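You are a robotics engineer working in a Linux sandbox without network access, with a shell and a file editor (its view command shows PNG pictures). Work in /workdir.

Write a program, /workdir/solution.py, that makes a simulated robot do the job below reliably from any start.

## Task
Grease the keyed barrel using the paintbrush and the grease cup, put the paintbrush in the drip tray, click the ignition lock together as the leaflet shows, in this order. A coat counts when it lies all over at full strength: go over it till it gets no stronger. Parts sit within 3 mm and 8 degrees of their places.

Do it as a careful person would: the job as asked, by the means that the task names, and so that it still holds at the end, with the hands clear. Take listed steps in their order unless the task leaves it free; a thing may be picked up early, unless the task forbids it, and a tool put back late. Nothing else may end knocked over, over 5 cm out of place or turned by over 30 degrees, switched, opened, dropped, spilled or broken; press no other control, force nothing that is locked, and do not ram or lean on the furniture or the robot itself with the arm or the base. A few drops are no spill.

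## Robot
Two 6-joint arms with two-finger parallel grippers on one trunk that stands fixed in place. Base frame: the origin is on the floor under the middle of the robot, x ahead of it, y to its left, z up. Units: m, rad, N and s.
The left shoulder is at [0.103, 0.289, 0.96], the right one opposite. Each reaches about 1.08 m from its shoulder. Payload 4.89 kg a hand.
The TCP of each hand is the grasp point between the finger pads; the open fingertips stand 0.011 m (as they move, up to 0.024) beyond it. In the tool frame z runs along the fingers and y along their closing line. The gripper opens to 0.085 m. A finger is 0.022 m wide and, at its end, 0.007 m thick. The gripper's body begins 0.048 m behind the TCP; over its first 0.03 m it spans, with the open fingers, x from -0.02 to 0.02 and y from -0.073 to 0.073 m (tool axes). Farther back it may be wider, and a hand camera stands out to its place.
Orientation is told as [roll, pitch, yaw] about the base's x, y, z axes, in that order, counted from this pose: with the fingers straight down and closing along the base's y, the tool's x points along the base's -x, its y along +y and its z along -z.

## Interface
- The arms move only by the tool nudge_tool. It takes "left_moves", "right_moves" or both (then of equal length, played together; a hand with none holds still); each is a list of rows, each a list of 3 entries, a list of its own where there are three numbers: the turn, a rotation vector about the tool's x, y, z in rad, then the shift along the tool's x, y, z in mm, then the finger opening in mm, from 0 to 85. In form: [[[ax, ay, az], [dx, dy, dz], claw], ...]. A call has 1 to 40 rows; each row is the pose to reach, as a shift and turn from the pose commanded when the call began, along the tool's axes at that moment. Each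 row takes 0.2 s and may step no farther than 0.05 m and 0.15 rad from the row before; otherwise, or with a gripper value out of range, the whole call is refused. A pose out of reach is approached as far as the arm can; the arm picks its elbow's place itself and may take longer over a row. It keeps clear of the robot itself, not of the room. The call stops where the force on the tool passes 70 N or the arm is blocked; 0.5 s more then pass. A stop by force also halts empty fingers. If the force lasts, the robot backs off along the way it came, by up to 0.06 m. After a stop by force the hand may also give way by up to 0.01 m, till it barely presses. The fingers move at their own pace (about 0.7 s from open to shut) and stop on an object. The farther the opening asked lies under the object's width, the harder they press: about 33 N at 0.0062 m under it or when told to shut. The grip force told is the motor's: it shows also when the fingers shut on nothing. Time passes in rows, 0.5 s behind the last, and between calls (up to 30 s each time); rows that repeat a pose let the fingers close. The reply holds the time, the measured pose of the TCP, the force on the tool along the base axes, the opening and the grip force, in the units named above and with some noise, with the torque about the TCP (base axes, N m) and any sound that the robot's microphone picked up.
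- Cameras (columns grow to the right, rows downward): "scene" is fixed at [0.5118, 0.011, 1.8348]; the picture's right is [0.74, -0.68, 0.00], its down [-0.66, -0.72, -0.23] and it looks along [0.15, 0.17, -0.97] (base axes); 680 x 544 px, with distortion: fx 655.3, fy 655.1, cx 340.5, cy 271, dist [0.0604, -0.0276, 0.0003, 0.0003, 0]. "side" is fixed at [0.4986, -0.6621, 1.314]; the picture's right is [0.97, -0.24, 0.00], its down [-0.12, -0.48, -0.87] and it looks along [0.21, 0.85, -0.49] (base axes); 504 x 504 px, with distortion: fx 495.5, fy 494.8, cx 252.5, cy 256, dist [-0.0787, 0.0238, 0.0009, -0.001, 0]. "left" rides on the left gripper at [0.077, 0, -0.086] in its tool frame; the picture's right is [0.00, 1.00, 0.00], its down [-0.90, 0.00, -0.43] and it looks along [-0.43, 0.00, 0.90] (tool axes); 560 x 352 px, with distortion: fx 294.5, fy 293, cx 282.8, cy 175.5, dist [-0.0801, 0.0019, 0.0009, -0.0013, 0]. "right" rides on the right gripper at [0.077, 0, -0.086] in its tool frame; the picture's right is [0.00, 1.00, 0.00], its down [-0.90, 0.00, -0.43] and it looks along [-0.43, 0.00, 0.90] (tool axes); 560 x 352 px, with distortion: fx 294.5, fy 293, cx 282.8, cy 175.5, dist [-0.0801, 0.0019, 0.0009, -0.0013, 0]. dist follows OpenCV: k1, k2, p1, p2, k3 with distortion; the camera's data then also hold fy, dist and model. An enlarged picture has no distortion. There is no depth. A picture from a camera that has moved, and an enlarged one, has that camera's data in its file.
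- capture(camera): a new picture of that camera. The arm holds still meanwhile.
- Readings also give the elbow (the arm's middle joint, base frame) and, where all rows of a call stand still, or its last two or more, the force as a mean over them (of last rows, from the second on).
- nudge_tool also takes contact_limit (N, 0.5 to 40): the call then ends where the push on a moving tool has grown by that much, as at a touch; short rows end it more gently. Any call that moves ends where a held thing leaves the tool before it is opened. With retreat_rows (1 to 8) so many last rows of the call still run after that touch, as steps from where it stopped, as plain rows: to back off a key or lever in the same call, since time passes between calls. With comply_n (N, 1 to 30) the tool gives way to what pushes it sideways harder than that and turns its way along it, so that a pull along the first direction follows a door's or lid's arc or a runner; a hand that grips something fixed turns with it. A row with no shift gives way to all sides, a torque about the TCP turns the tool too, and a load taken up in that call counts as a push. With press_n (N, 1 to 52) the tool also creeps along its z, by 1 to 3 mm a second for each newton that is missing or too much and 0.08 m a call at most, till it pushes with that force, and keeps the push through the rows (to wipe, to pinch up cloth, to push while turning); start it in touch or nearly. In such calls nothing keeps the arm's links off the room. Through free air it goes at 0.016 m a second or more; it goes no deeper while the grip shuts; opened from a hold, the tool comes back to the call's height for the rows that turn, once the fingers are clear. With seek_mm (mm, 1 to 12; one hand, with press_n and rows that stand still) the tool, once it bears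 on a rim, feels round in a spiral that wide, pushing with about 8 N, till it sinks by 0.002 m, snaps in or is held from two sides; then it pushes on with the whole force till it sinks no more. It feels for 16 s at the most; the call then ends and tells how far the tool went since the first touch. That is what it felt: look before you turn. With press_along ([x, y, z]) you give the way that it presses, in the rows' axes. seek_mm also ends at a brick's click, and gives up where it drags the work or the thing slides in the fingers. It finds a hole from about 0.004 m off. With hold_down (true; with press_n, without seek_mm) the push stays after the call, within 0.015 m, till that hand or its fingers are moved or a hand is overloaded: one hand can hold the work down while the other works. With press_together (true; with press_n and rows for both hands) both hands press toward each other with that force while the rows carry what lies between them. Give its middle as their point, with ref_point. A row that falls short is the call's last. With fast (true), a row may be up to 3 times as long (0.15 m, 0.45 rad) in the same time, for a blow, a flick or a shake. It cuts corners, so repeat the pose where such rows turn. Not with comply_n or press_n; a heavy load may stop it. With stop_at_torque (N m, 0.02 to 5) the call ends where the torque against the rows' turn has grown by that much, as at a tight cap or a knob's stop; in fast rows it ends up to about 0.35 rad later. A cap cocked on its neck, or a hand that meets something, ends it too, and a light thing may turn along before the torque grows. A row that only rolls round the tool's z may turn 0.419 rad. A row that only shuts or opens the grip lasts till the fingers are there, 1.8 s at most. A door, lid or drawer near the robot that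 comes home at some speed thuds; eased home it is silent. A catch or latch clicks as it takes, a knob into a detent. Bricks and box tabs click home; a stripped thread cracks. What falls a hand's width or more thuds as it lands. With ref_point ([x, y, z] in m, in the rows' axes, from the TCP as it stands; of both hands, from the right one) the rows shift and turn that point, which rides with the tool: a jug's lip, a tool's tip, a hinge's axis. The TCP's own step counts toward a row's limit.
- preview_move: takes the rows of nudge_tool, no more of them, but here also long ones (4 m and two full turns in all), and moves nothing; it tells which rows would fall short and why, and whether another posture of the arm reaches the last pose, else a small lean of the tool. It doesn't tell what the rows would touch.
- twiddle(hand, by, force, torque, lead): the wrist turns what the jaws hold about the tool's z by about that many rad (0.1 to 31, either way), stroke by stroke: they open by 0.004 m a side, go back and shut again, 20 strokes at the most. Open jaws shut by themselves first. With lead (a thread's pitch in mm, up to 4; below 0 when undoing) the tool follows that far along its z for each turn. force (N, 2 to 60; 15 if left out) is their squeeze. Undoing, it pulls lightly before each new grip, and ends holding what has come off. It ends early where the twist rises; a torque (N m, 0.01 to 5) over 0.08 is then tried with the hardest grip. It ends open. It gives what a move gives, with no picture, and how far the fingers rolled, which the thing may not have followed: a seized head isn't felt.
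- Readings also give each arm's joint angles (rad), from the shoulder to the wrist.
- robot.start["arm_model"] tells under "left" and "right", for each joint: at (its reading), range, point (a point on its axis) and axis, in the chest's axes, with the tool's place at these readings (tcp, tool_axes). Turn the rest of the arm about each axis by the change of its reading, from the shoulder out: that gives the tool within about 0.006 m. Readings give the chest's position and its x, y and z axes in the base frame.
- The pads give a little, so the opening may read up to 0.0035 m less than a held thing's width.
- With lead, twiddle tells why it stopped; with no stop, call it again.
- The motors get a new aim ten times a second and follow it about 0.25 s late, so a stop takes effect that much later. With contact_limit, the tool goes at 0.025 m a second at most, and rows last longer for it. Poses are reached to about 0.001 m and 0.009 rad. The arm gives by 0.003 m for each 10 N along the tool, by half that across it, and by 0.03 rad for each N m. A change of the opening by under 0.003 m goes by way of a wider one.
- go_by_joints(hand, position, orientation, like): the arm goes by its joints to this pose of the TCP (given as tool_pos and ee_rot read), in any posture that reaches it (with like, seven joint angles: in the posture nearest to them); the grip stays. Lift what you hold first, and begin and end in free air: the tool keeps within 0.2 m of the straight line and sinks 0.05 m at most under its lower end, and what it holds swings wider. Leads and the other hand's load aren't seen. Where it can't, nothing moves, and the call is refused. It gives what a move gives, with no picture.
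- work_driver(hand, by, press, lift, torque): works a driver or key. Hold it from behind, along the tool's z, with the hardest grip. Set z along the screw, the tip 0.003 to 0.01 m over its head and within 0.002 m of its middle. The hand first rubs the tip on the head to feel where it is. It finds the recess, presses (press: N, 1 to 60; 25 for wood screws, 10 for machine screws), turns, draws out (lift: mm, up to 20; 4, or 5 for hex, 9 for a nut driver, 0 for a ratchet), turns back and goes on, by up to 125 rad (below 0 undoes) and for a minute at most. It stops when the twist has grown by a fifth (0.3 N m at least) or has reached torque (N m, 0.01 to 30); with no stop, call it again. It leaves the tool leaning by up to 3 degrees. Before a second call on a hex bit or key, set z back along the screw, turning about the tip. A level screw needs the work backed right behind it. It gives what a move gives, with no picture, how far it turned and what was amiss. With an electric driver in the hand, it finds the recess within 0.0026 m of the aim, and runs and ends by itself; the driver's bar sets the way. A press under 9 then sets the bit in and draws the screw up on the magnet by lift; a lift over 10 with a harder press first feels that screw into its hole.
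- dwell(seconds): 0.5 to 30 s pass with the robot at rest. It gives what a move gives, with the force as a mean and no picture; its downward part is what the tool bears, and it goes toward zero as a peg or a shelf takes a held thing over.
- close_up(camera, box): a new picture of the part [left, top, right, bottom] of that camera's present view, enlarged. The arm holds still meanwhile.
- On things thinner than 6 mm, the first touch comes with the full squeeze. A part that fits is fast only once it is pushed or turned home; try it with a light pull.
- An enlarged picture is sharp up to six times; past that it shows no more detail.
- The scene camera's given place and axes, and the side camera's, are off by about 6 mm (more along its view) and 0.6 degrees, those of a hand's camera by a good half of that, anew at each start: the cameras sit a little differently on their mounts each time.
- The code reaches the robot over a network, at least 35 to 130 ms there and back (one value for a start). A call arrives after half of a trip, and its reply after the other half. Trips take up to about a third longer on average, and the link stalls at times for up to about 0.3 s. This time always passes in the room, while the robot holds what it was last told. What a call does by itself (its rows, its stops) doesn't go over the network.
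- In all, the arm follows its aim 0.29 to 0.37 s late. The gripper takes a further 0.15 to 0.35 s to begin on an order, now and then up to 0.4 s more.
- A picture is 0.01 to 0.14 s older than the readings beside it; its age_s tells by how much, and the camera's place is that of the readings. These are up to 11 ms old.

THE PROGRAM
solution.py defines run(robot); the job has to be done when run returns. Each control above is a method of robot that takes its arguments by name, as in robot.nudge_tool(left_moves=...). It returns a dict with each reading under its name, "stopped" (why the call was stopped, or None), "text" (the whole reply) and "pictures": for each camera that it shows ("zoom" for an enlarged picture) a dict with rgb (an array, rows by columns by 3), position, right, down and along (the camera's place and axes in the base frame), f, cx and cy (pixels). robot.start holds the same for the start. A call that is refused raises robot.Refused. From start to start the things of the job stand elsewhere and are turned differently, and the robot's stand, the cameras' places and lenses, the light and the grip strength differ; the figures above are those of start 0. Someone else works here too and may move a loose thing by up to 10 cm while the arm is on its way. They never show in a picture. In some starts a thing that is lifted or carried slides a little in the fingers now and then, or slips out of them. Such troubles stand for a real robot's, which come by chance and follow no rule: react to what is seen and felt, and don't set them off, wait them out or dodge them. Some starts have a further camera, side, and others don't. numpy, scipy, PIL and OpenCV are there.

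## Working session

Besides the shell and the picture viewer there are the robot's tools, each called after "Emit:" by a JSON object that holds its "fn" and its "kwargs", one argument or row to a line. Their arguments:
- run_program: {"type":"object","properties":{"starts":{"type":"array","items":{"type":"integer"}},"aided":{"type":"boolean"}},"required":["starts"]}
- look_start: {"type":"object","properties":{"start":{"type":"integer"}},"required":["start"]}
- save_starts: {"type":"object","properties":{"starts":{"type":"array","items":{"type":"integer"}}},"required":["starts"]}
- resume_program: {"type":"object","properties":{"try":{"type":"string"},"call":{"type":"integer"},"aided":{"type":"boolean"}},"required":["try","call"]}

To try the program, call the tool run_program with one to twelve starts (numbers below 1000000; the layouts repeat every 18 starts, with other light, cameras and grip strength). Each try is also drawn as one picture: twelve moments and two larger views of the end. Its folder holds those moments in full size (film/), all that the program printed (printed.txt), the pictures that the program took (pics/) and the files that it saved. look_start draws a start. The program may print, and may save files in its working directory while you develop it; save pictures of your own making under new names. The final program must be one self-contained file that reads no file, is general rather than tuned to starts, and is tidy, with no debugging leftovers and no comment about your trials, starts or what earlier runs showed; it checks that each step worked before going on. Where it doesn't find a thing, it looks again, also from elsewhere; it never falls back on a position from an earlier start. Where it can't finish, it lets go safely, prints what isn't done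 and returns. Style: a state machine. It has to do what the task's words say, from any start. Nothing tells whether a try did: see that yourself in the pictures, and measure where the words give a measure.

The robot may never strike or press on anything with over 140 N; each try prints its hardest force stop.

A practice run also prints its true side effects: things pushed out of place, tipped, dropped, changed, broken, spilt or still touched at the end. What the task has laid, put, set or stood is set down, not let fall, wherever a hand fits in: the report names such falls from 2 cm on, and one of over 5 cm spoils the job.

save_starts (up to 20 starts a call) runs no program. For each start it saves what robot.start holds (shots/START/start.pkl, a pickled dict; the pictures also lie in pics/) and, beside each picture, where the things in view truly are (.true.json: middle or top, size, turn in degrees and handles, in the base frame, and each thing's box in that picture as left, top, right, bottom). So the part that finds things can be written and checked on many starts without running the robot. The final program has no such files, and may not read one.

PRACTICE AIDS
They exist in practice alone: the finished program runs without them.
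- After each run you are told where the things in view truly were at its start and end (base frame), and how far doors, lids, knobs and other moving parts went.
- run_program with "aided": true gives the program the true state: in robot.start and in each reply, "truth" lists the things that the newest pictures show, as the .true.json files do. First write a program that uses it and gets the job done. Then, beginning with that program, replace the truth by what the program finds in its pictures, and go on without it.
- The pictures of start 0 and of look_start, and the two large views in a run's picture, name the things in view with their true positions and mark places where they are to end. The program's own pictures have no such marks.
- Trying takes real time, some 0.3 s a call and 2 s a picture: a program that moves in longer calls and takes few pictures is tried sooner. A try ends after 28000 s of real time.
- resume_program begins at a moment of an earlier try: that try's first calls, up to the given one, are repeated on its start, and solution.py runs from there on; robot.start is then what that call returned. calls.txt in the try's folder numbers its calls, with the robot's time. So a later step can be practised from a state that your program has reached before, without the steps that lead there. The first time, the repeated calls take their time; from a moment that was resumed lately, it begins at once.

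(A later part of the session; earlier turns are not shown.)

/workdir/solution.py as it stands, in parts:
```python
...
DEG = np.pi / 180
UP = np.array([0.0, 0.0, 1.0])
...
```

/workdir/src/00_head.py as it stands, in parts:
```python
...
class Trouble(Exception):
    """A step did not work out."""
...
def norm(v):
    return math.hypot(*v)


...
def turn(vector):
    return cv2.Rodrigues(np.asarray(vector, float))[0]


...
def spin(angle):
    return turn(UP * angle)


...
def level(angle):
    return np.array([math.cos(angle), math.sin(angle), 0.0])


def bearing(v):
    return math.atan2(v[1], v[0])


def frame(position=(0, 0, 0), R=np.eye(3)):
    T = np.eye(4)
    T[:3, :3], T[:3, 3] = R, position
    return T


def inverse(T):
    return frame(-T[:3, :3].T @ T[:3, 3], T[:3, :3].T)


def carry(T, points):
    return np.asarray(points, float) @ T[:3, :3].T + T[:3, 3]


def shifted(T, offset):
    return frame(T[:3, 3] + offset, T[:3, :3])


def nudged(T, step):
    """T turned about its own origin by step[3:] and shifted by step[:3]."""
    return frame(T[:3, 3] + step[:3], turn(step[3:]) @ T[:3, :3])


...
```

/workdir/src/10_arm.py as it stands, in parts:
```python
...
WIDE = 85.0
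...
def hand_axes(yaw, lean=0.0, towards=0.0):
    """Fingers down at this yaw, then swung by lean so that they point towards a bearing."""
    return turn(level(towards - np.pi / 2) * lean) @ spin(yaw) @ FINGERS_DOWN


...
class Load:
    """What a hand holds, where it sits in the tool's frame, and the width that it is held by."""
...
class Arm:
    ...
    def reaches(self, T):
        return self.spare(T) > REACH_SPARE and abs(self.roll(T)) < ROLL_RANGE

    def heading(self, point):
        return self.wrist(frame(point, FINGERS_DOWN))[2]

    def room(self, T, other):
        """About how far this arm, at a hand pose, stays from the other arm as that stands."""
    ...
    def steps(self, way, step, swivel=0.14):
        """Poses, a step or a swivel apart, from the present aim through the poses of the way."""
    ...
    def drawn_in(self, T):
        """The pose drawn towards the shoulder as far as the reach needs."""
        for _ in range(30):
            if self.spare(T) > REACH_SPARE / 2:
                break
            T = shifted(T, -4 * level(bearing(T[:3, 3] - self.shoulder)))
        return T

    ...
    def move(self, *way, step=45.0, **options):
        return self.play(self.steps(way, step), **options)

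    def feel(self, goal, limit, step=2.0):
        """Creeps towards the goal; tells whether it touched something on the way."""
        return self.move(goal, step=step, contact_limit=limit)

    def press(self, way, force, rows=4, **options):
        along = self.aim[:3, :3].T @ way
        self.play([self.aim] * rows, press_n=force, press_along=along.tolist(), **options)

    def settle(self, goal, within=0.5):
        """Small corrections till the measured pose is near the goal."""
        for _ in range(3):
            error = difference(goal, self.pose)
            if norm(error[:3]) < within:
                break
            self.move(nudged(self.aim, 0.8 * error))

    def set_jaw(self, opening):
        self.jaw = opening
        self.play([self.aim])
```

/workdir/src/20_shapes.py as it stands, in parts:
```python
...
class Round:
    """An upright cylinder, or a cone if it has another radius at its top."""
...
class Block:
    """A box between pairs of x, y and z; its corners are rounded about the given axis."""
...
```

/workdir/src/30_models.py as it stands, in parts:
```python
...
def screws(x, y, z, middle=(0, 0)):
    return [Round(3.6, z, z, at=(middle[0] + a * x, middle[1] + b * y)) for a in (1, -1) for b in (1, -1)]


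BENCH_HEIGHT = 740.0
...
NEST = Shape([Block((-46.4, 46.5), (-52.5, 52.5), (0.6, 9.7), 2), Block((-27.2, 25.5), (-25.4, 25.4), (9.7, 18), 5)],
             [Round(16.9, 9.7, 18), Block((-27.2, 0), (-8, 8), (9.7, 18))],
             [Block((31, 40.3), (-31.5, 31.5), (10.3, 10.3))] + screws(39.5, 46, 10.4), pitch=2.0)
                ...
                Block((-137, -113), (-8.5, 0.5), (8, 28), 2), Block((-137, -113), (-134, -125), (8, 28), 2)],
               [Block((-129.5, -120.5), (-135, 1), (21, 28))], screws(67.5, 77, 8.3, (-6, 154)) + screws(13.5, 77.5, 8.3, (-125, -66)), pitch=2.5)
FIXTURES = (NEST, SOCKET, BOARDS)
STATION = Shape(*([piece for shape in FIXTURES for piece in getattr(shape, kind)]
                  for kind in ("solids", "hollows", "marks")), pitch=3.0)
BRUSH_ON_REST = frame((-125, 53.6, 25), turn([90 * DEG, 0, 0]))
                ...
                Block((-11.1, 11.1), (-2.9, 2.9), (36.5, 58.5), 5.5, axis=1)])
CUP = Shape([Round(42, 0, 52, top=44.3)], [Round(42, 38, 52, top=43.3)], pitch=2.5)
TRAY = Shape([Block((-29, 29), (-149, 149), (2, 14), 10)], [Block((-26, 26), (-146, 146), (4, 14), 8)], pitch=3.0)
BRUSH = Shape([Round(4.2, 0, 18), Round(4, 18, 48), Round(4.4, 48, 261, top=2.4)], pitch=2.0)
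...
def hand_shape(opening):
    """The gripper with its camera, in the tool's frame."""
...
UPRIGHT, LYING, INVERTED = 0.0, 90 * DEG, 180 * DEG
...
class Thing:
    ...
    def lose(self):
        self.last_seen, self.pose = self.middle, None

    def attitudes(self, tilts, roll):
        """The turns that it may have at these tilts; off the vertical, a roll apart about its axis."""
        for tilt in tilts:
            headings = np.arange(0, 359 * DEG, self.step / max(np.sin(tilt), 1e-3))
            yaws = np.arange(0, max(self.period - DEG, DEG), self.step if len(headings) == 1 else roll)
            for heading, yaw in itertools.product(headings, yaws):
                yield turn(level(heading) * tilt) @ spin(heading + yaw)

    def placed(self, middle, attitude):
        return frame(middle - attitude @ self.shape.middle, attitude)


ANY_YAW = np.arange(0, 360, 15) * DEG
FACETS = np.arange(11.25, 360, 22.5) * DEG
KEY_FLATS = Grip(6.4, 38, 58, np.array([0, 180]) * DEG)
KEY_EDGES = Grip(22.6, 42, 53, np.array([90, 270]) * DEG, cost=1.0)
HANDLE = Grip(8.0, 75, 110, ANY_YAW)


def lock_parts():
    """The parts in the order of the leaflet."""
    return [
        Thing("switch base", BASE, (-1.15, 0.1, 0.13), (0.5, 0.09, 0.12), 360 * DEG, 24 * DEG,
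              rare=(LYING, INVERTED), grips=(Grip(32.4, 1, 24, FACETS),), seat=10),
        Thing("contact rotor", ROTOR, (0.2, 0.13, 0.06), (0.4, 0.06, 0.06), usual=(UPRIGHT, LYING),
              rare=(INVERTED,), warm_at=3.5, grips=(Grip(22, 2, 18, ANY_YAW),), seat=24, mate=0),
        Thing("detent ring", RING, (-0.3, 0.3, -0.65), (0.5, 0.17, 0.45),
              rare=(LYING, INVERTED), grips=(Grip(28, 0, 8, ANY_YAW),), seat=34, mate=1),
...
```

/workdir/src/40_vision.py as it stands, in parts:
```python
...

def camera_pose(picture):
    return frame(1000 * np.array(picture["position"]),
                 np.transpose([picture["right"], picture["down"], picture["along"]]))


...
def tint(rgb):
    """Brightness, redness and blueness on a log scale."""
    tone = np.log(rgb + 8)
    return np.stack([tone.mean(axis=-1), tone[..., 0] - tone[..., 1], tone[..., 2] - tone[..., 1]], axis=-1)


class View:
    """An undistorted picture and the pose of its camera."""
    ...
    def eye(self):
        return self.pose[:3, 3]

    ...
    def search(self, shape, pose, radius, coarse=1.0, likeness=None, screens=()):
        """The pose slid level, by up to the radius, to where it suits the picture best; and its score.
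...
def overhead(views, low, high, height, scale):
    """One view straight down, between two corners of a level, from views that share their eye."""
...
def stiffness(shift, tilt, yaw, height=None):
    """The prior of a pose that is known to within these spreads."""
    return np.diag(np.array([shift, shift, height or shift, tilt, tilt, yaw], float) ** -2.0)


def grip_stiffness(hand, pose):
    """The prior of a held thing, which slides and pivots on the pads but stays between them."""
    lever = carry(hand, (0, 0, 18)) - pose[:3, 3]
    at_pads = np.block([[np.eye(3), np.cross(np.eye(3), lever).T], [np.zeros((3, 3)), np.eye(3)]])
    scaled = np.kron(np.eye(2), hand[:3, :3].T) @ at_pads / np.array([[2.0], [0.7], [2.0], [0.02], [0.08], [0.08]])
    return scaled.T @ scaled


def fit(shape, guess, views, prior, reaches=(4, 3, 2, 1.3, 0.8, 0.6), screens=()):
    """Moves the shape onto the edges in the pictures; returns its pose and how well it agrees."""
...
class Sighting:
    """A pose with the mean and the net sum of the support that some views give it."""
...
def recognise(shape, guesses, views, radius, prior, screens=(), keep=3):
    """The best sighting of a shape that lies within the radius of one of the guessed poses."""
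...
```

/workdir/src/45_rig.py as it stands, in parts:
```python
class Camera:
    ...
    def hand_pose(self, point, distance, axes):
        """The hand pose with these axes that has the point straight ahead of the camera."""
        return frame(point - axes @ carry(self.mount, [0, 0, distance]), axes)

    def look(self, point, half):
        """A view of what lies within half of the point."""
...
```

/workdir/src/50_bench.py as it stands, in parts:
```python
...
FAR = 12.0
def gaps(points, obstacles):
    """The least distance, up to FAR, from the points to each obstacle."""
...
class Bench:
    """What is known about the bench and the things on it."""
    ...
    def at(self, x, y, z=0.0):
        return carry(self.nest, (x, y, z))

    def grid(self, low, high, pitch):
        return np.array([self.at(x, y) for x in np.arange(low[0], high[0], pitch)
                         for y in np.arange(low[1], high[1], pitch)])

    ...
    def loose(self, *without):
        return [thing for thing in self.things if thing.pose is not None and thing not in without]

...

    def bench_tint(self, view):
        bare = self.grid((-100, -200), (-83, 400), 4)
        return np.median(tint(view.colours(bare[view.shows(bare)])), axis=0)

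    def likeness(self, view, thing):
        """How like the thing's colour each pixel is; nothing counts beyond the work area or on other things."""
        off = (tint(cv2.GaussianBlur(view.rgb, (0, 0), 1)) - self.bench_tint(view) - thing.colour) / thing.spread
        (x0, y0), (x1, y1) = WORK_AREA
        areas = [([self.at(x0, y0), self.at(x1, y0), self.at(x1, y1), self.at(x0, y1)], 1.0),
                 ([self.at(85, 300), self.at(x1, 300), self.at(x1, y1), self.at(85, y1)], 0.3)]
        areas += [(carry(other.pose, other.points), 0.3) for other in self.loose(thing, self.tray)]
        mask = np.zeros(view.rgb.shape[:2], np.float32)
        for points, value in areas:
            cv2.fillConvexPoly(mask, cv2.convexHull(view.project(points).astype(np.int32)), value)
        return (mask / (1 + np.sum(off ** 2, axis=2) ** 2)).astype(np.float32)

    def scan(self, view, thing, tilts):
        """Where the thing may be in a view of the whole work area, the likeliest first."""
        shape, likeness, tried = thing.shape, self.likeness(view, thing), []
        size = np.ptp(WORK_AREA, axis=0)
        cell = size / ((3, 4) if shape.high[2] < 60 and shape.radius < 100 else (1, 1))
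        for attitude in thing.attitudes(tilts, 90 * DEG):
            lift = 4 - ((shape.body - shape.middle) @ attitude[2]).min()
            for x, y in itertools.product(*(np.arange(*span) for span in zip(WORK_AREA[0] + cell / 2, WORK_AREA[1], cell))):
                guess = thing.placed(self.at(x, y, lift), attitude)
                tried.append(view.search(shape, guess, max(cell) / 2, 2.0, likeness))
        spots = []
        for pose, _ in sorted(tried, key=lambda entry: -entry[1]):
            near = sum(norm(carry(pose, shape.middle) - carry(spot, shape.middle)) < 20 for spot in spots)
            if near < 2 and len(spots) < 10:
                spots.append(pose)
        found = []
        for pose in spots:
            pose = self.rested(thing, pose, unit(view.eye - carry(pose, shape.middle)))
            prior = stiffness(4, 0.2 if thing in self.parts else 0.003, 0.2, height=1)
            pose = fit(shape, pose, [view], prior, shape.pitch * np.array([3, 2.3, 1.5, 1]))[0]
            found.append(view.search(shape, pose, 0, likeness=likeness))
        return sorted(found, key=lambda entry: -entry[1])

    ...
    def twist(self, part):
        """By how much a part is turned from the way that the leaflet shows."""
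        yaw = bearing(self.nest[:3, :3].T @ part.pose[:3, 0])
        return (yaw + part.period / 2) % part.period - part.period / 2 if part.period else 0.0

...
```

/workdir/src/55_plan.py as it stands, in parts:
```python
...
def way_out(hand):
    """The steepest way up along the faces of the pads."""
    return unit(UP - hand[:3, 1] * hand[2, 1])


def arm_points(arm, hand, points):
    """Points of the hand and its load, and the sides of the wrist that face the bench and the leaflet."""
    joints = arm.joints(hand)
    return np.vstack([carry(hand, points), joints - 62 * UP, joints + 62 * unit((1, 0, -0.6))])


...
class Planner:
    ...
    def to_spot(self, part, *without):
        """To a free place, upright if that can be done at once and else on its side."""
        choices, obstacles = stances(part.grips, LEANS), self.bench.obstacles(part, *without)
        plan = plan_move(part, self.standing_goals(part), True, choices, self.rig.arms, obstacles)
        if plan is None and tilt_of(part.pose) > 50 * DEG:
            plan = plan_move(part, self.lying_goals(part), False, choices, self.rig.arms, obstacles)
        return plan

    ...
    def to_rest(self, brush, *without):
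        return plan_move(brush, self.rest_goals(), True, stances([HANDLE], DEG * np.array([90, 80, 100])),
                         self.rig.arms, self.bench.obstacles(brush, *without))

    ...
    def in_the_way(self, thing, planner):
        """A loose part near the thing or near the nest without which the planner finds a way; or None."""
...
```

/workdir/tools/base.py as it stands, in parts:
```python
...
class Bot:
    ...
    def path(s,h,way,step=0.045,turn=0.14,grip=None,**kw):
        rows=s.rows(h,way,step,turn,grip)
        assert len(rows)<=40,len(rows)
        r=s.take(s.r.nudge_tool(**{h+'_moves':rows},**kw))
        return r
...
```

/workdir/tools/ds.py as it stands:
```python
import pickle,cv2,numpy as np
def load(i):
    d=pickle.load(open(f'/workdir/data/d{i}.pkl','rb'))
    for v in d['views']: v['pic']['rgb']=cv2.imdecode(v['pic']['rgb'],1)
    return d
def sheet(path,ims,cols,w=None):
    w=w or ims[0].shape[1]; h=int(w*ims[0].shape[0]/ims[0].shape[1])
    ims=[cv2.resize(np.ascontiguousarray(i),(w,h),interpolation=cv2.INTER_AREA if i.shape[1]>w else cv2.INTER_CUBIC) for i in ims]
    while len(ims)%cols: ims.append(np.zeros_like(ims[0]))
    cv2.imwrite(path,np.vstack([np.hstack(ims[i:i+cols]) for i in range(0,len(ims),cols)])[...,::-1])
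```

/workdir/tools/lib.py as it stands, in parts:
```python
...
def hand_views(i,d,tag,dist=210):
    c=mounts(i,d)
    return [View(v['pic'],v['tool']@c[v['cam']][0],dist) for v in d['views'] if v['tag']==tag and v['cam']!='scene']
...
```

```bash
cd /workdir; python3 - <<'E'
def sub(f,a,b,n=1):
    s=open(f).read(); assert s.count(a)>=1,(f,a); open(f,'w').write(s.replace(a,b) if n==0 else s.replace(a,b,n))
f='src/30_models.py'
sub(f,"[Round(42, 38, 52, top=43.3)], pitch=2.5)","[Round(42, 38, 80, top=45.9)], [Round(43.3, 52, 52)], pitch=2.5)")
sub(f,"[Block((-26, 26), (-146, 146), (4, 14), 8)], pitch=3.0)","[Block((-26, 26), (-146, 146), (4, 40), 8)],\n             [Block((-26, 26), (-146, 146), (14, 14), 8)], pitch=3.0)")
sub(f,"[Block((-129.5, -120.5), (-135, 1), (21, 28))], screws(","[Block((-129.5, -120.5), (-150, 15), (20.6, 50))],\n               screws(")
E
cat > src/60_pilot.py <<'E'
# ---------------------------------------------------------------- moving about

class Pilot:
    """Takes the hands from place to place over the things on the bench."""

    def __init__(self, rig, bench):
        self.rig, self.bench = rig, bench

    @staticmethod
    def outline(arm):
        """Points of the hand and of what it holds, in the tool's frame."""
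        if arm.load is None:
            return hand_shape(arm.jaw).samples[::2, :3]
        return np.vstack([hand_shape(arm.load.width).samples[::2, :3], carry(arm.load.seat, arm.load.thing.points)])

    def clearance(self, arm, poses):
        points, obstacles = self.outline(arm), self.bench.obstacles()
        return min(gaps(arm_points(arm, pose, points), obstacles).min() for pose in poses)

    def go(self, arm, goal):
        """Up, across and down to the goal, no higher than the things on the way make it."""
        points, other = self.outline(arm), self.rig.other(arm)

        def over(height, step):
            floor = self.bench.nest[2, 3] + height
            return [arm.drawn_in(shifted(pose, UP * max(0, floor - carry(pose, points)[:, 2].min())))
                    for pose in [arm.aim] + arm.steps([goal], step, step / 320)]

        height = max(range(40, 161, 20), key=lambda h: min(self.clearance(arm, over(h, 25)), FAR - 1) - h / 100)
        way = over(height, 44)
        if other.load is None and min(arm.room(pose, other) for pose in way + [goal]) < 25:
            self.park(other)
        arm.move(way[0], *way, way[-1], goal, goal, step=49.0)

    def park(self, arm):
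        if norm(arm.aim[:3, 3] - arm.rest[:3, 3]) > 10:
            arm.jaw = WIDE if self.clearance(arm, [arm.aim]) >= FAR else arm.jaw
            self.go(arm, arm.rest)


E
cat > src/65_eyes.py <<'E'
# ---------------------------------------------------------------- finding things

SURE, LIKELY = 0.56, 0.36       # scores of a sighting
TILTS = ((UPRIGHT, 25 * DEG), (LYING,), (INVERTED,))


class Eyes:
    """Finds the things with the scene camera and measures them with those of the hands."""

    def __init__(self, rig, bench, pilot):
        self.rig, self.bench, self.pilot = rig, bench, pilot

    def peer(self, arm, point, half, yaw=0.0, lean=0.0, distance=210):
        """A view of the point from above; the hand leans as far as its reach needs."""
        arm.jaw = WIDE
        for lean in np.arange(lean, MOST_LEAN, 4 * DEG):
            axes = hand_axes(arm.heading(point) + yaw, lean, bearing(point - arm.shoulder))
            hand = arm.camera.hand_pose(point, distance, axes)
            hand = shifted(hand, UP * max(0, self.bench.nest[2, 3] + 120 - hand[2, 3]))
            if arm.reaches(hand):
                self.pilot.go(arm, hand)
                return arm.camera.look(point, half)
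        raise Trouble("a place to look at is out of reach")

    def nearer_arm(self, point):
        return min(self.rig.arms, key=lambda arm: norm(arm.shoulder - point))

    def find_station(self):
        """The nest's pose, roughly, from the whole scene picture."""
        middle, extent = np.array([750, 50, BENCH_HEIGHT]), np.array([480, 680, 0])
        ground = overhead([self.rig.scene.look(middle, np.inf)], middle - extent, middle + extent, middle[2] + 8, 0.7)
        tried = [ground.search(STATION, frame(middle, spin(yaw)), 330) for yaw in np.arange(-30, 31, 1.5) * DEG]
        self.bench.nest, score = max(tried, key=lambda entry: entry[1])
        if score < 0.12:
            raise Trouble("the nest is not to be seen")

    def calibrate(self, arm):
        """Finds how the hand's camera sits on its mount, and returns the nest's pose as that hand sees it."""
        nest, views = self.bench.nest, []
        for yaw, lean in ((-65, 0), (0, 28), (65, 0)):
            point = carry(nest, (0, 0, 10))
            view = self.peer(arm, point, 62 if views else np.inf, yaw * DEG * arm.outward, lean * DEG)
            if not views:
                nest = fit(NEST, view.search(STATION, nest, 45)[0], [view], stiffness(5, 0.003, 0.03))[0]
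                arm.camera.bench_tint = self.bench.bench_tint(view, nest)
                view = arm.camera.look(carry(nest, (0, 0, 10)), 62)
            views.append(view)
        mount, nest, score = calibrate(views, arm.camera.mount, nest)
        if score < 0.25:
            raise Trouble(f"the {arm.side} camera does not make out the nest")
        arm.camera.mount = mount
        return nest

    def overview(self):
        """The work area from straight above, brought into line with the nest."""
        for arm in self.rig.arms:
            self.pilot.park(arm)
        nest = self.bench.nest
        tiles = [self.rig.scene.look(self.bench.at(x, y), 165) for x in (-110, 80) for y in (-190, 40, 270)]
        view = overhead(tiles, nest[:2, 3] - (260, 300), nest[:2, 3] + (260, 440), nest[2, 3] + 10, 1.5)
        seen = fit(STATION, view.search(STATION, nest, 40)[0], [view], stiffness(5, 0.0003, 0.03, 8),
                   (5, 4, 3, 2, 1.5, 1.5))[0]
        view.pose = nest @ inverse(seen) @ view.pose
        return view

    def survey(self):
        """Sees that each loose thing is where it is believed to be, and seeks those that are not."""
        view = self.overview()
        for thing in self.bench.loose(*self.bench.fitted):
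            if view.search(thing.shape, thing.pose, 3, likeness=self.bench.likeness(view, thing))[1] < 0.1:
                thing.lose()
        for thing in self.bench.things:
            if thing.pose is None:
                thing.pose = self.seek(thing, view).pose

    def places(self, thing, overview):
        """Poses at which a lost thing may be: where it was, where the overview has its like, then from elsewhere."""
        if thing.last_seen is not None and thing in self.bench.parts:
            yield thing.placed(thing.last_seen, np.eye(3))
        yield from self.bench.scan(overview, thing, thing.usual)[:5]
        yield from self.bench.scan(overview, thing, thing.rare)[:3]
        for y in (-170, 0, 170, 340):
            point = self.bench.at(-20, y)
            view = self.peer(self.nearer_arm(point), point, np.inf, distance=380)
            yield from self.bench.scan(view, thing, thing.usual + thing.rare)[:2]

    def seek(self, thing, overview):
        best, tried = None, []
        for count, guess in enumerate(self.places(thing, overview)):
            middle = carry(guess, thing.shape.middle)
            if best and count > 5:
                break
            if all(norm((middle - other)[:2]) > 12 for other in tried):
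                tried.append(middle)
                seen = self.inspect(thing, guess)
                if seen.score > (best.score if best else LIKELY):
                    best = seen
                if best and best.score > (SURE if thing in self.bench.parts else LIKELY):
                    break
        if best is None:
            raise Trouble(f"the {thing.name} is not to be found")
        return best

    def inspect(self, thing, guess):
        """A sighting of the thing near a guessed pose, from two close views; it scores 0 if it is something else."""
        point, is_part = carry(guess, thing.shape.middle), thing in self.bench.parts
        arm, screens = self.nearer_arm(point), self.bench.screens(point, thing)
        views = [self.peer(arm, point, min(thing.shape.radius + 12, 130), yaw * arm.outward,
                           distance=210 if is_part else 300) for yaw in (-60 * DEG, 30 * DEG)]
        classes = [[thing.placed(point, turned) for turned in thing.attitudes(tilts, 30 * DEG)]
                   for tilts in TILTS] if is_part else [[guess]]
        prior = stiffness(4, 0.25, 0.25) if is_part else stiffness(4, 0.02, 0.02, 1)
        seen = max((recognise(thing.shape, guesses, views, 14, prior, screens) for guesses in classes),
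                   key=lambda sighting: sighting.evidence)
        seen.pose = thing.right_way_round(seen.pose, views)
        colours = np.vstack([tint(view.colours(carry(seen.pose, thing.shape.body))) for view in views])
        off = (np.median(colours, axis=0) - arm.camera.bench_tint - thing.colour) / thing.spread
        middle = carry(seen.pose, thing.shape.middle)
        others = [other for other in self.bench.loose(thing, self.bench.tray, *self.bench.fitted)]
        if off @ off > 4.5 or any(norm(other.middle - middle) < 12 for other in others):
            seen.score = 0.0
        return seen

    def screens(self, point, *without):
        """The hands and the things that may hide something near the point."""
        hands = [(hand_shape(round(arm.opening)), arm.pose) for arm in self.rig.arms
                 if norm(arm.pose[:3, 3] - point) < 320]
        held = [(arm.load.thing.shape, arm.carried) for arm in self.rig.arms
                if arm.load and arm.load.thing not in without]
        return hands + held + self.bench.screens(point, *without)

    def refine(self, thing, views, prior, radius=5):
        """Fits a thing that should be about where it is believed to be; it is lost if it is not."""
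        screens = self.screens(thing.middle, thing) + [(NEST, self.bench.nest)]
        slid = views[0].search(thing.shape, thing.pose, radius, screens=screens)[0]
        poses = [fit(thing.shape, pose, views, prior, FINE, screens)[0] for pose in (thing.pose, slid)]
        seen = max((Sighting(thing.shape, pose, views, screens) for pose in poses), key=lambda s: s.evidence)
        if seen.score < 0.3:
            thing.lose()
            raise Trouble(f"the {thing.name} is no longer where it was")
        thing.pose = seen.pose

    def confirm(self, arm, thing):
        """A last look at a thing from the hand that is over it."""
        point = thing.middle if thing.shape.radius < 100 else carry(arm.pose, (0, 0, 70))
        self.refine(thing, [arm.camera.look(point, thing.shape.radius + 6)], stiffness(2, 0.01, 0.05, 0.3))

    def watch(self, arm, point):
        """Brings the other hand's camera to where it sees the point from the side."""
        helper = self.rig.other(arm)
        helper.jaw = helper.jaw if helper.load else WIDE
        for distance, side in itertools.product((270, 320), (75, 60, 90, 45, 105, 30, 15)):
            towards = -side * DEG * helper.outward
            hand = helper.camera.hand_pose(point, distance, hand_axes(towards, 35 * DEG, towards))
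            if helper.reaches(hand) and helper.room(hand, arm) > 25 and self.pilot.clearance(helper, [hand]) > 8:
                return self.pilot.go(helper, hand)
        raise Trouble(f"the {helper.side} hand finds no place to look from")

    def both(self, point, half):
        return [arm.camera.look(point, half) for arm in self.rig.arms]

    def weigh_up(self, arm, views, radius=5):
        """Measures how the thing sits in the hand."""
        thing, guess = arm.load.thing, arm.carried
        screens = self.screens(carry(guess, thing.shape.middle), thing)
        prior = grip_stiffness(arm.pose, guess)
        slid = recognise(thing.shape, [guess], views, radius, prior, screens)
        kept = Sighting(thing.shape, fit(thing.shape, guess, views, prior, FINE, screens)[0], views, screens)
        seen = max(slid, kept, key=lambda sighting: sighting.evidence)
        if seen.score < 0.2:
            raise Trouble(f"the {thing.name} is not seen in the {arm.side} hand")
        arm.load.seat = inverse(arm.pose) @ seen.pose


E
cat > src/70_hands.py <<'E'
# ---------------------------------------------------------------- handling things

class Hands:
    """Picks things up, sets them down and fits the parts of the lock."""

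    def __init__(self, rig, bench, pilot, eyes, planner):
        self.rig, self.bench, self.pilot, self.eyes, self.planner = rig, bench, pilot, eyes, planner

    def grip(self, thing, plan):
        arm, hold = plan.arm, inverse(thing.pose) @ plan.grasp
        arm.jaw = plan.width + PLAY
        self.pilot.go(arm, shifted(plan.grasp, HOVER * way_out(plan.grasp)))
        self.eyes.confirm(arm, thing)
        grasp = thing.pose @ hold
        arm.move(shifted(grasp, HOVER * way_out(grasp)))
        arm.feel(grasp, 4, step=4.0)
        if norm(arm.pose[:3, 3] - grasp[:3, 3]) < 3:
            arm.settle(grasp)
            arm.set_jaw(0)
        if not -3.5 < arm.opening - plan.width < 1.5:
            self.let_go(arm, plan.width)
            thing.lose()
            raise Trouble(f"the {arm.side} hand did not get hold of the {thing.name}")
        seat = inverse(arm.pose) @ thing.pose
        seat[1] = inverse(hold)[1]
        arm.load, thing.pose = Load(thing, nudged(inverse(hold), np.r_[seat[:3, 3] - inverse(hold)[:3, 3], 0, 0, 0]),
                                    plan.width), None

    def pick(self, thing, plan):
        self.grip(thing, plan)
        self.rise(plan.arm)

    @staticmethod
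    def rise(arm):
        arm.move(shifted(arm.aim, HOVER * way_out(arm.aim)), step=14.0)

    def let_go(self, arm, width):
        if arm.load:
            arm.load.thing.pose, arm.load = arm.carried, None
        arm.set_jaw(width + PLAY)
        self.rise(arm)

    def hover(self, arm, goal):
        """Brings the load to just over its goal."""
        obstacles, points = self.bench.obstacles(), arm.load.thing.points
        lift = next((h for h in range(8, 70, 2) if gaps(carry(goal, points) + h * UP, obstacles).min() > 7.5), 70)
        hand = goal @ inverse(arm.load.seat)
        self.pilot.go(arm, shifted(hand, (lift + 12) * UP))
        if arm.feel(shifted(hand, lift * UP), 3, step=4.0):
            arm.move(shifted(arm.aim, 8 * UP))
        return lift

    def line_up(self, arm, goal, lift):
        """Puts the load straight over its goal, and returns the hand's pose at the goal."""
        hand = goal @ inverse(arm.load.seat)
        arm.move(shifted(hand, lift * UP), step=10.0)
        arm.settle(shifted(hand, lift * UP), within=0.3)
        return hand

    def put(self, arm, goal):
        """Sets the load down at the goal."""
        thing = arm.load.thing
        lift = self.hover(arm, goal)
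        if thing in self.bench.parts and self.rig.other(arm).load is None:
            point = carry(arm.carried, thing.shape.middle)
            self.eyes.watch(arm, point)
            self.eyes.weigh_up(arm, self.eyes.both(point, thing.shape.radius + 10))
        hand = self.line_up(arm, goal, lift)
        arm.feel(shifted(hand, -10 * UP), 1.5, step=1.0)
        self.let_go(arm, arm.load.width)
        self.eyes.check_put(thing)

    def take(self, thing, planner):
        """Picks the thing up as the planner asks; first it is stood up, or freed of its neighbours, if need be."""
        for _ in range(5):
            plan = planner(thing)
            if plan:
                self.pick(thing, plan)
                return plan
            moved = self.planner.in_the_way(thing, planner) or thing
            plan = self.planner.to_rest(moved) if moved is self.bench.brush else self.planner.to_spot(moved)
            if plan is None or any(arm.load for arm in self.rig.arms):
                break
            self.pick(moved, plan)
            self.put(plan.arm, plan.goal)
        raise Trouble(f"the {thing.name} cannot be taken where it lies")

    def aim_at_mate(self, arm, goal):
        """Measures the held part and the one that is to guide it; returns the goal set onto that."""
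        part = arm.load.thing
        point = carry(arm.carried, (0, 0, 0))
        views = self.eyes.both(point, 40)
        self.eyes.weigh_up(arm, views)
        if part.mate is None:
            nest = fit(NEST, self.bench.nest, views, stiffness(1, 0.001, 0.003, 0.3), FINE, self.eyes.screens(point))[0]
            return nest @ inverse(self.bench.nest) @ goal
        mate = self.bench.parts[part.mate]
        self.eyes.refine(mate, views, stiffness(1, 0.01, 0.03, 0.3), radius=0)
        return frame(np.r_[mate.pose[:2, 3], goal[2, 3]], spin(self.bench.twist(mate)) @ goal[:3, :3])

    def push_home(self, arm, hand):
        """Lowers the held part into its place and presses it till it is down; tells whether it got there."""
        arm.feel(shifted(hand, -3 * UP), 3)
        if arm.load.thing.snaps:
            arm.press(-UP, 20, rows=5)
        if arm.pose[2, 3] - hand[2, 3] > 1.5:
            arm.press(-UP, 20 if arm.load.thing.snaps else 10, seek_mm=3)
        return arm.pose[2, 3] - hand[2, 3] < 1.5

    def insert(self, arm, goal):
        part = arm.load.thing
        lift = self.hover(arm, goal)
        self.eyes.watch(arm, carry(arm.carried, (0, 0, 0)))
        for _ in range(3):
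            goal = self.aim_at_mate(arm, goal)
            hand = self.line_up(arm, goal, lift - 4)
            if self.push_home(arm, hand):
                break
            arm.move(shifted(hand, lift * UP), step=5.0)
        else:
            raise Trouble(f"the {part.name} does not go into its place")
        self.let_go(arm, arm.load.width)
        part.pose = goal
        self.eyes.refine(part, self.eyes.both(part.middle, 40), stiffness(2, 0.05, 0.08, 2))


E
python3 - <<'E'
def sub(f,a,b,n=1):
    s=open(f).read(); assert s.count(a)>=1,(f,a); open(f,'w').write(s.replace(a,b) if n==0 else s.replace(a,b,n))
f='/workdir/src/50_bench.py'
sub(f,'''    def bench_tint(self, view):
        bare = self.grid((-100, -200), (-83, 400), 4)
''','''    def bench_tint(self, view, nest):
        bare = carry(nest, [(x, y, 0) for x in (-98, -92, -86) for y in range(-200, 400, 4)])
''')
sub(f,'''        off = (tint(cv2.GaussianBlur(view.rgb, (0, 0), 1)) - self.bench_tint(view) - thing.colour) / thing.spread''','''        tints = tint(cv2.GaussianBlur(view.rgb, (0, 0), 1)) - self.bench_tint(view, self.nest)
        off = (tints - thing.colour) / thing.spread''')
sub(f,"        return sorted(found, key=lambda entry: -entry[1])","        return [pose for pose, score in sorted(found, key=lambda entry: -entry[1]) if score > 0.04]")
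f='/workdir/src/40_vision.py'
sub(f,"def camera_pose(picture):","FINE = (2, 1.3, 0.8, 0.6, 0.6)      # how far a fit that starts close looks for edges, round by round\n\n\ndef camera_pose(picture):")
f='/workdir/src/30_models.py'
sub(f,'''        return frame(middle - attitude @ self.shape.middle, attitude)
''','''        return frame(middle - attitude @ self.shape.middle, attitude)

    def right_way_round(self, pose, views):
        """The pose, turned end for end if the thing's colours say so."""
        def warmth(height):
            found = []
            for view in views:
                facing = bearing(carry(inverse(pose), view.eye)) + np.linspace(-1, 1, 9)
                points = [self.shape.high[0] * level(angle) + (height + rise) * UP
                          for angle in facing for rise in (-1, 0, 1)]
                found.append(tint(view.colours(carry(pose, points))) @ (0, 1, -1))
            return np.mean(found)

        length = self.shape.high[2]
        if self.warm_at is not None and warmth(length - self.warm_at) > warmth(self.warm_at) + 0.03:
            return pose @ frame(length * UP, turn([np.pi, 0, 0]))
        return pose
''')
E
cat > tmp/t20.py <<'E'
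import sys; sys.path.insert(0,'/workdir/tools')
from lib import *
M=pickle.load(open('data/mosaics.pkl','rb'))
for i,(pic,pose,n,tr) in enumerate(M):
    d=load(i); v=View(pic,pose,1100); b=Bench(); b.nest=n; line=f'{i:2d} '
    for th,p in zip(b.things,pickle.load(open(f'data/scan{i}.pkl','rb'))): th.pose=p
    for th,p in zip(b.parts,pickle.load(open(f'data/close{i}.pkl','rb'))): th.pose=shifted(p,UP*.4)
    b.brush.pose=b.nest@BRUSH_ON_REST
    for th in b.things:
        L=b.likeness(v,th); line+=f"|{th.name[-4:]} {v.search(th.shape,th.pose,3,likeness=L)[1]:.2f}/{max(v.search(th.shape,shifted(th.pose,level(a)*(35 if th in b.parts else 20)),3,likeness=L)[1] for a in (0.5,2.5,4)):.2f}"
    r=b.parts[1]; vs=hand_views(i,d,r.name); fl=r.pose@frame(18*UP,turn([np.pi,0,0]))
    line+=f" flip {np.allclose(r.right_way_round(r.pose,vs),r.pose)} {np.allclose(r.right_way_round(fl,vs),r.pose)}"
    # station from the whole picture
    pic=d['scene']; w=View(dict(pic,rgb=cv2.undistort(pic['rgb'],np.array([[pic['f'],0,pic['cx']],[0,pic['f'],pic['cy']],[0,0,1]]),np.array(pic['dist']))),camera_pose(pic),1100)
    t0=time.time(); middle, extent = np.array([750, 50, BENCH_HEIGHT]), np.array([480, 680, 0])
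    ground = overhead([w], middle - extent, middle + extent, middle[2] + 8, 0.7)
    tried = [ground.search(STATION, frame(middle, spin(yaw)), 330) for yaw in np.arange(-30, 31, 1.5) * DEG]
    p,sc=max(tried,key=lambda e:e[1]); far=max([s for q,s in tried if norm(q[:3,3]-p[:3,3])>40]+[0])
    print(line,(p[:2,3]-n[:2,3]).round(),f'{sc:.2f}/{far:.2f} {time.time()-t0:.1f}s',flush=True)
E
export OMP_NUM_THREADS=1; python3 tmp/t20.py
```

```text
 0 | cup 0.61/0.27|tray 0.78/0.33|rush 0.56/0.06|base 0.39/0.00|otor 0.58/0.00|ring 0.43/0.00|sing 0.57/0.00| cap 0.71/0.01|rrel 0.29/0.00 flip True True [-7. -0.] 0.59/0.15 4.0s
 1 | cup 0.58/0.24|tray 0.74/0.31|rush 0.60/0.06|base 0.37/0.00|otor 0.68/0.01|ring 0.65/0.01|sing 0.24/0.02| cap 0.39/0.00|rrel 0.38/0.00 flip True True [-10.   8.] 0.60/0.12 3.7s
 2 | cup 0.58/0.22|tray 0.72/0.34|rush 0.59/0.04|base 0.38/0.00|otor 0.65/0.00|ring 0.63/0.01|sing 0.33/0.00| cap 0.38/0.00|rrel 0.27/0.00 flip True True [-8.  8.] 0.50/0.10 3.5s
 3 | cup 0.60/0.19|tray 0.70/0.25|rush 0.54/0.05|base 0.50/0.00|otor 0.33/0.00|ring 0.75/0.00|sing 0.53/0.02| cap 0.25/0.01|rrel 0.35/0.00 flip True True [-5. -3.] 0.56/0.16 3.6s
 4 | cup 0.59/0.20|tray 0.74/0.35|rush 0.52/0.05|base 0.45/0.00|otor 0.68/0.00|ring 0.70/0.02|sing 0.43/0.01| cap 0.64/0.00|rrel 0.32/0.00 flip True True [-8. -0.] 0.55/0.14 3.5s
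 5 | cup 0.62/0.25|tray 0.70/0.28|rush 0.52/0.05|base 0.44/0.00|otor 0.42/0.01|ring 0.73/0.00|sing 0.47/0.00| cap 0.51/0.01|rrel 0.22/0.02 flip True True [-19.  -7.] 0.57/0.18 3.4s
 6 | cup 0.61/0.23|tray 0.74/0.34|rush 0.61/0.04|base 0.55/0.01|otor 0.36/0.01|ring 0.69/0.01|sing 0.47/0.00| cap 0.58/0.00|rrel 0.33/0.00 flip True True [26.  2.] 0.53/0.14 3.6s
 7 | cup 0.64/0.24|tray 0.71/0.32|rush 0.58/0.05|base 0.42/0.01|otor 0.68/0.00|ring 0.70/0.01|sing 0.45/0.03| cap 0.60/0.00|rrel 0.25/0.01 flip True True [-1. 10.] 0.53/0.15 3.0s
 8 | cup 0.60/0.25|tray 0.68/0.35|rush 0.52/0.04|base 0.48/0.01|otor 0.72/0.00|ring 0.50/0.01|sing 0.58/0.00| cap 0.59/0.00|rrel 0.36/0.00 flip True True [3. 8.] 0.45/0.17 3.0s
 9 | cup 0.61/0.26|tray 0.77/0.36|rush 0.60/0.06|base 0.44/0.00|otor 0.45/0.01|ring 0.73/0.01|sing 0.51/0.00| cap 0.47/0.00|rrel 0.32/0.00 flip True True [-9. 12.] 0.55/0.13 3.0s
10 | cup 0.59/0.19|tray 0.63/0.28|rush 0.56/0.05|base 0.49/0.00|otor 0.68/0.00|ring 0.71/0.00|sing 0.41/0.00| cap 0.48/0.01|rrel 0.31/0.00 flip True True [2. 5.] 0.54/0.16 3.0s
11 | cup 0.63/0.26|tray 0.71/0.25|rush 0.53/0.06|base 0.35/0.00|otor 0.67/0.00|ring 0.72/0.00|sing 0.44/0.03| cap 0.40/0.00|rrel 0.21/0.03 flip True True [-4.  4.] 0.58/0.14 2.6s
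12 | cup 0.64/0.27|tray 0.73/0.32|rush 0.58/0.05|base 0.41/0.00|otor 0.69/0.01|ring 0.62/0.06|sing 0.45/0.00| cap 0.53/0.00|rrel 0.38/0.00 flip True True [-9.  8.] 0.56/0.13 2.5s
13 | cup 0.58/0.23|tray 0.69/0.28|rush 0.56/0.04|base 0.43/0.00|otor 0.66/0.00|ring 0.66/0.00|sing 0.40/0.00| cap 0.67/0.00|rrel 0.33/0.01 flip True True [-3. -2.] 0.58/0.19 3.0s
14 | cup 0.58/0.23|tray 0.73/0.30|rush 0.53/0.05|base 0.53/0.00|otor 0.70/0.00|ring 0.55/0.04|sing 0.60/0.00| cap 0.72/0.00|rrel 0.35/0.01 flip True True [ 3. -5.] 0.56/0.16 3.5s
15 | cup 0.61/0.26|tray 0.70/0.33|rush 0.51/0.05|base 0.40/0.00|otor 0.68/0.00|ring 0.64/0.00|sing 0.41/0.00| cap 0.60/0.00|rrel 0.25/0.01 flip True True [-0. 10.] 0.57/0.17 3.3s
16 | cup 0.58/0.23|tray 0.66/0.34|rush 0.59/0.03|base 0.45/0.00|otor 0.67/0.00|ring 0.72/0.00|sing 0.40/0.01| cap 0.59/0.00|rrel 0.34/0.00 flip True True [  5. -13.] 0.54/0.14 3.2s
17 | cup 0.60/0.26|tray 0.75/0.33|rush 0.61/0.05|base 0.48/0.00|otor 0.68/0.00|ring 0.70/0.02|sing 0.33/0.01| cap 0.50/0.00|rrel 0.24/0.00 flip True True [12. 22.] 0.51/0.14 3.1s
```

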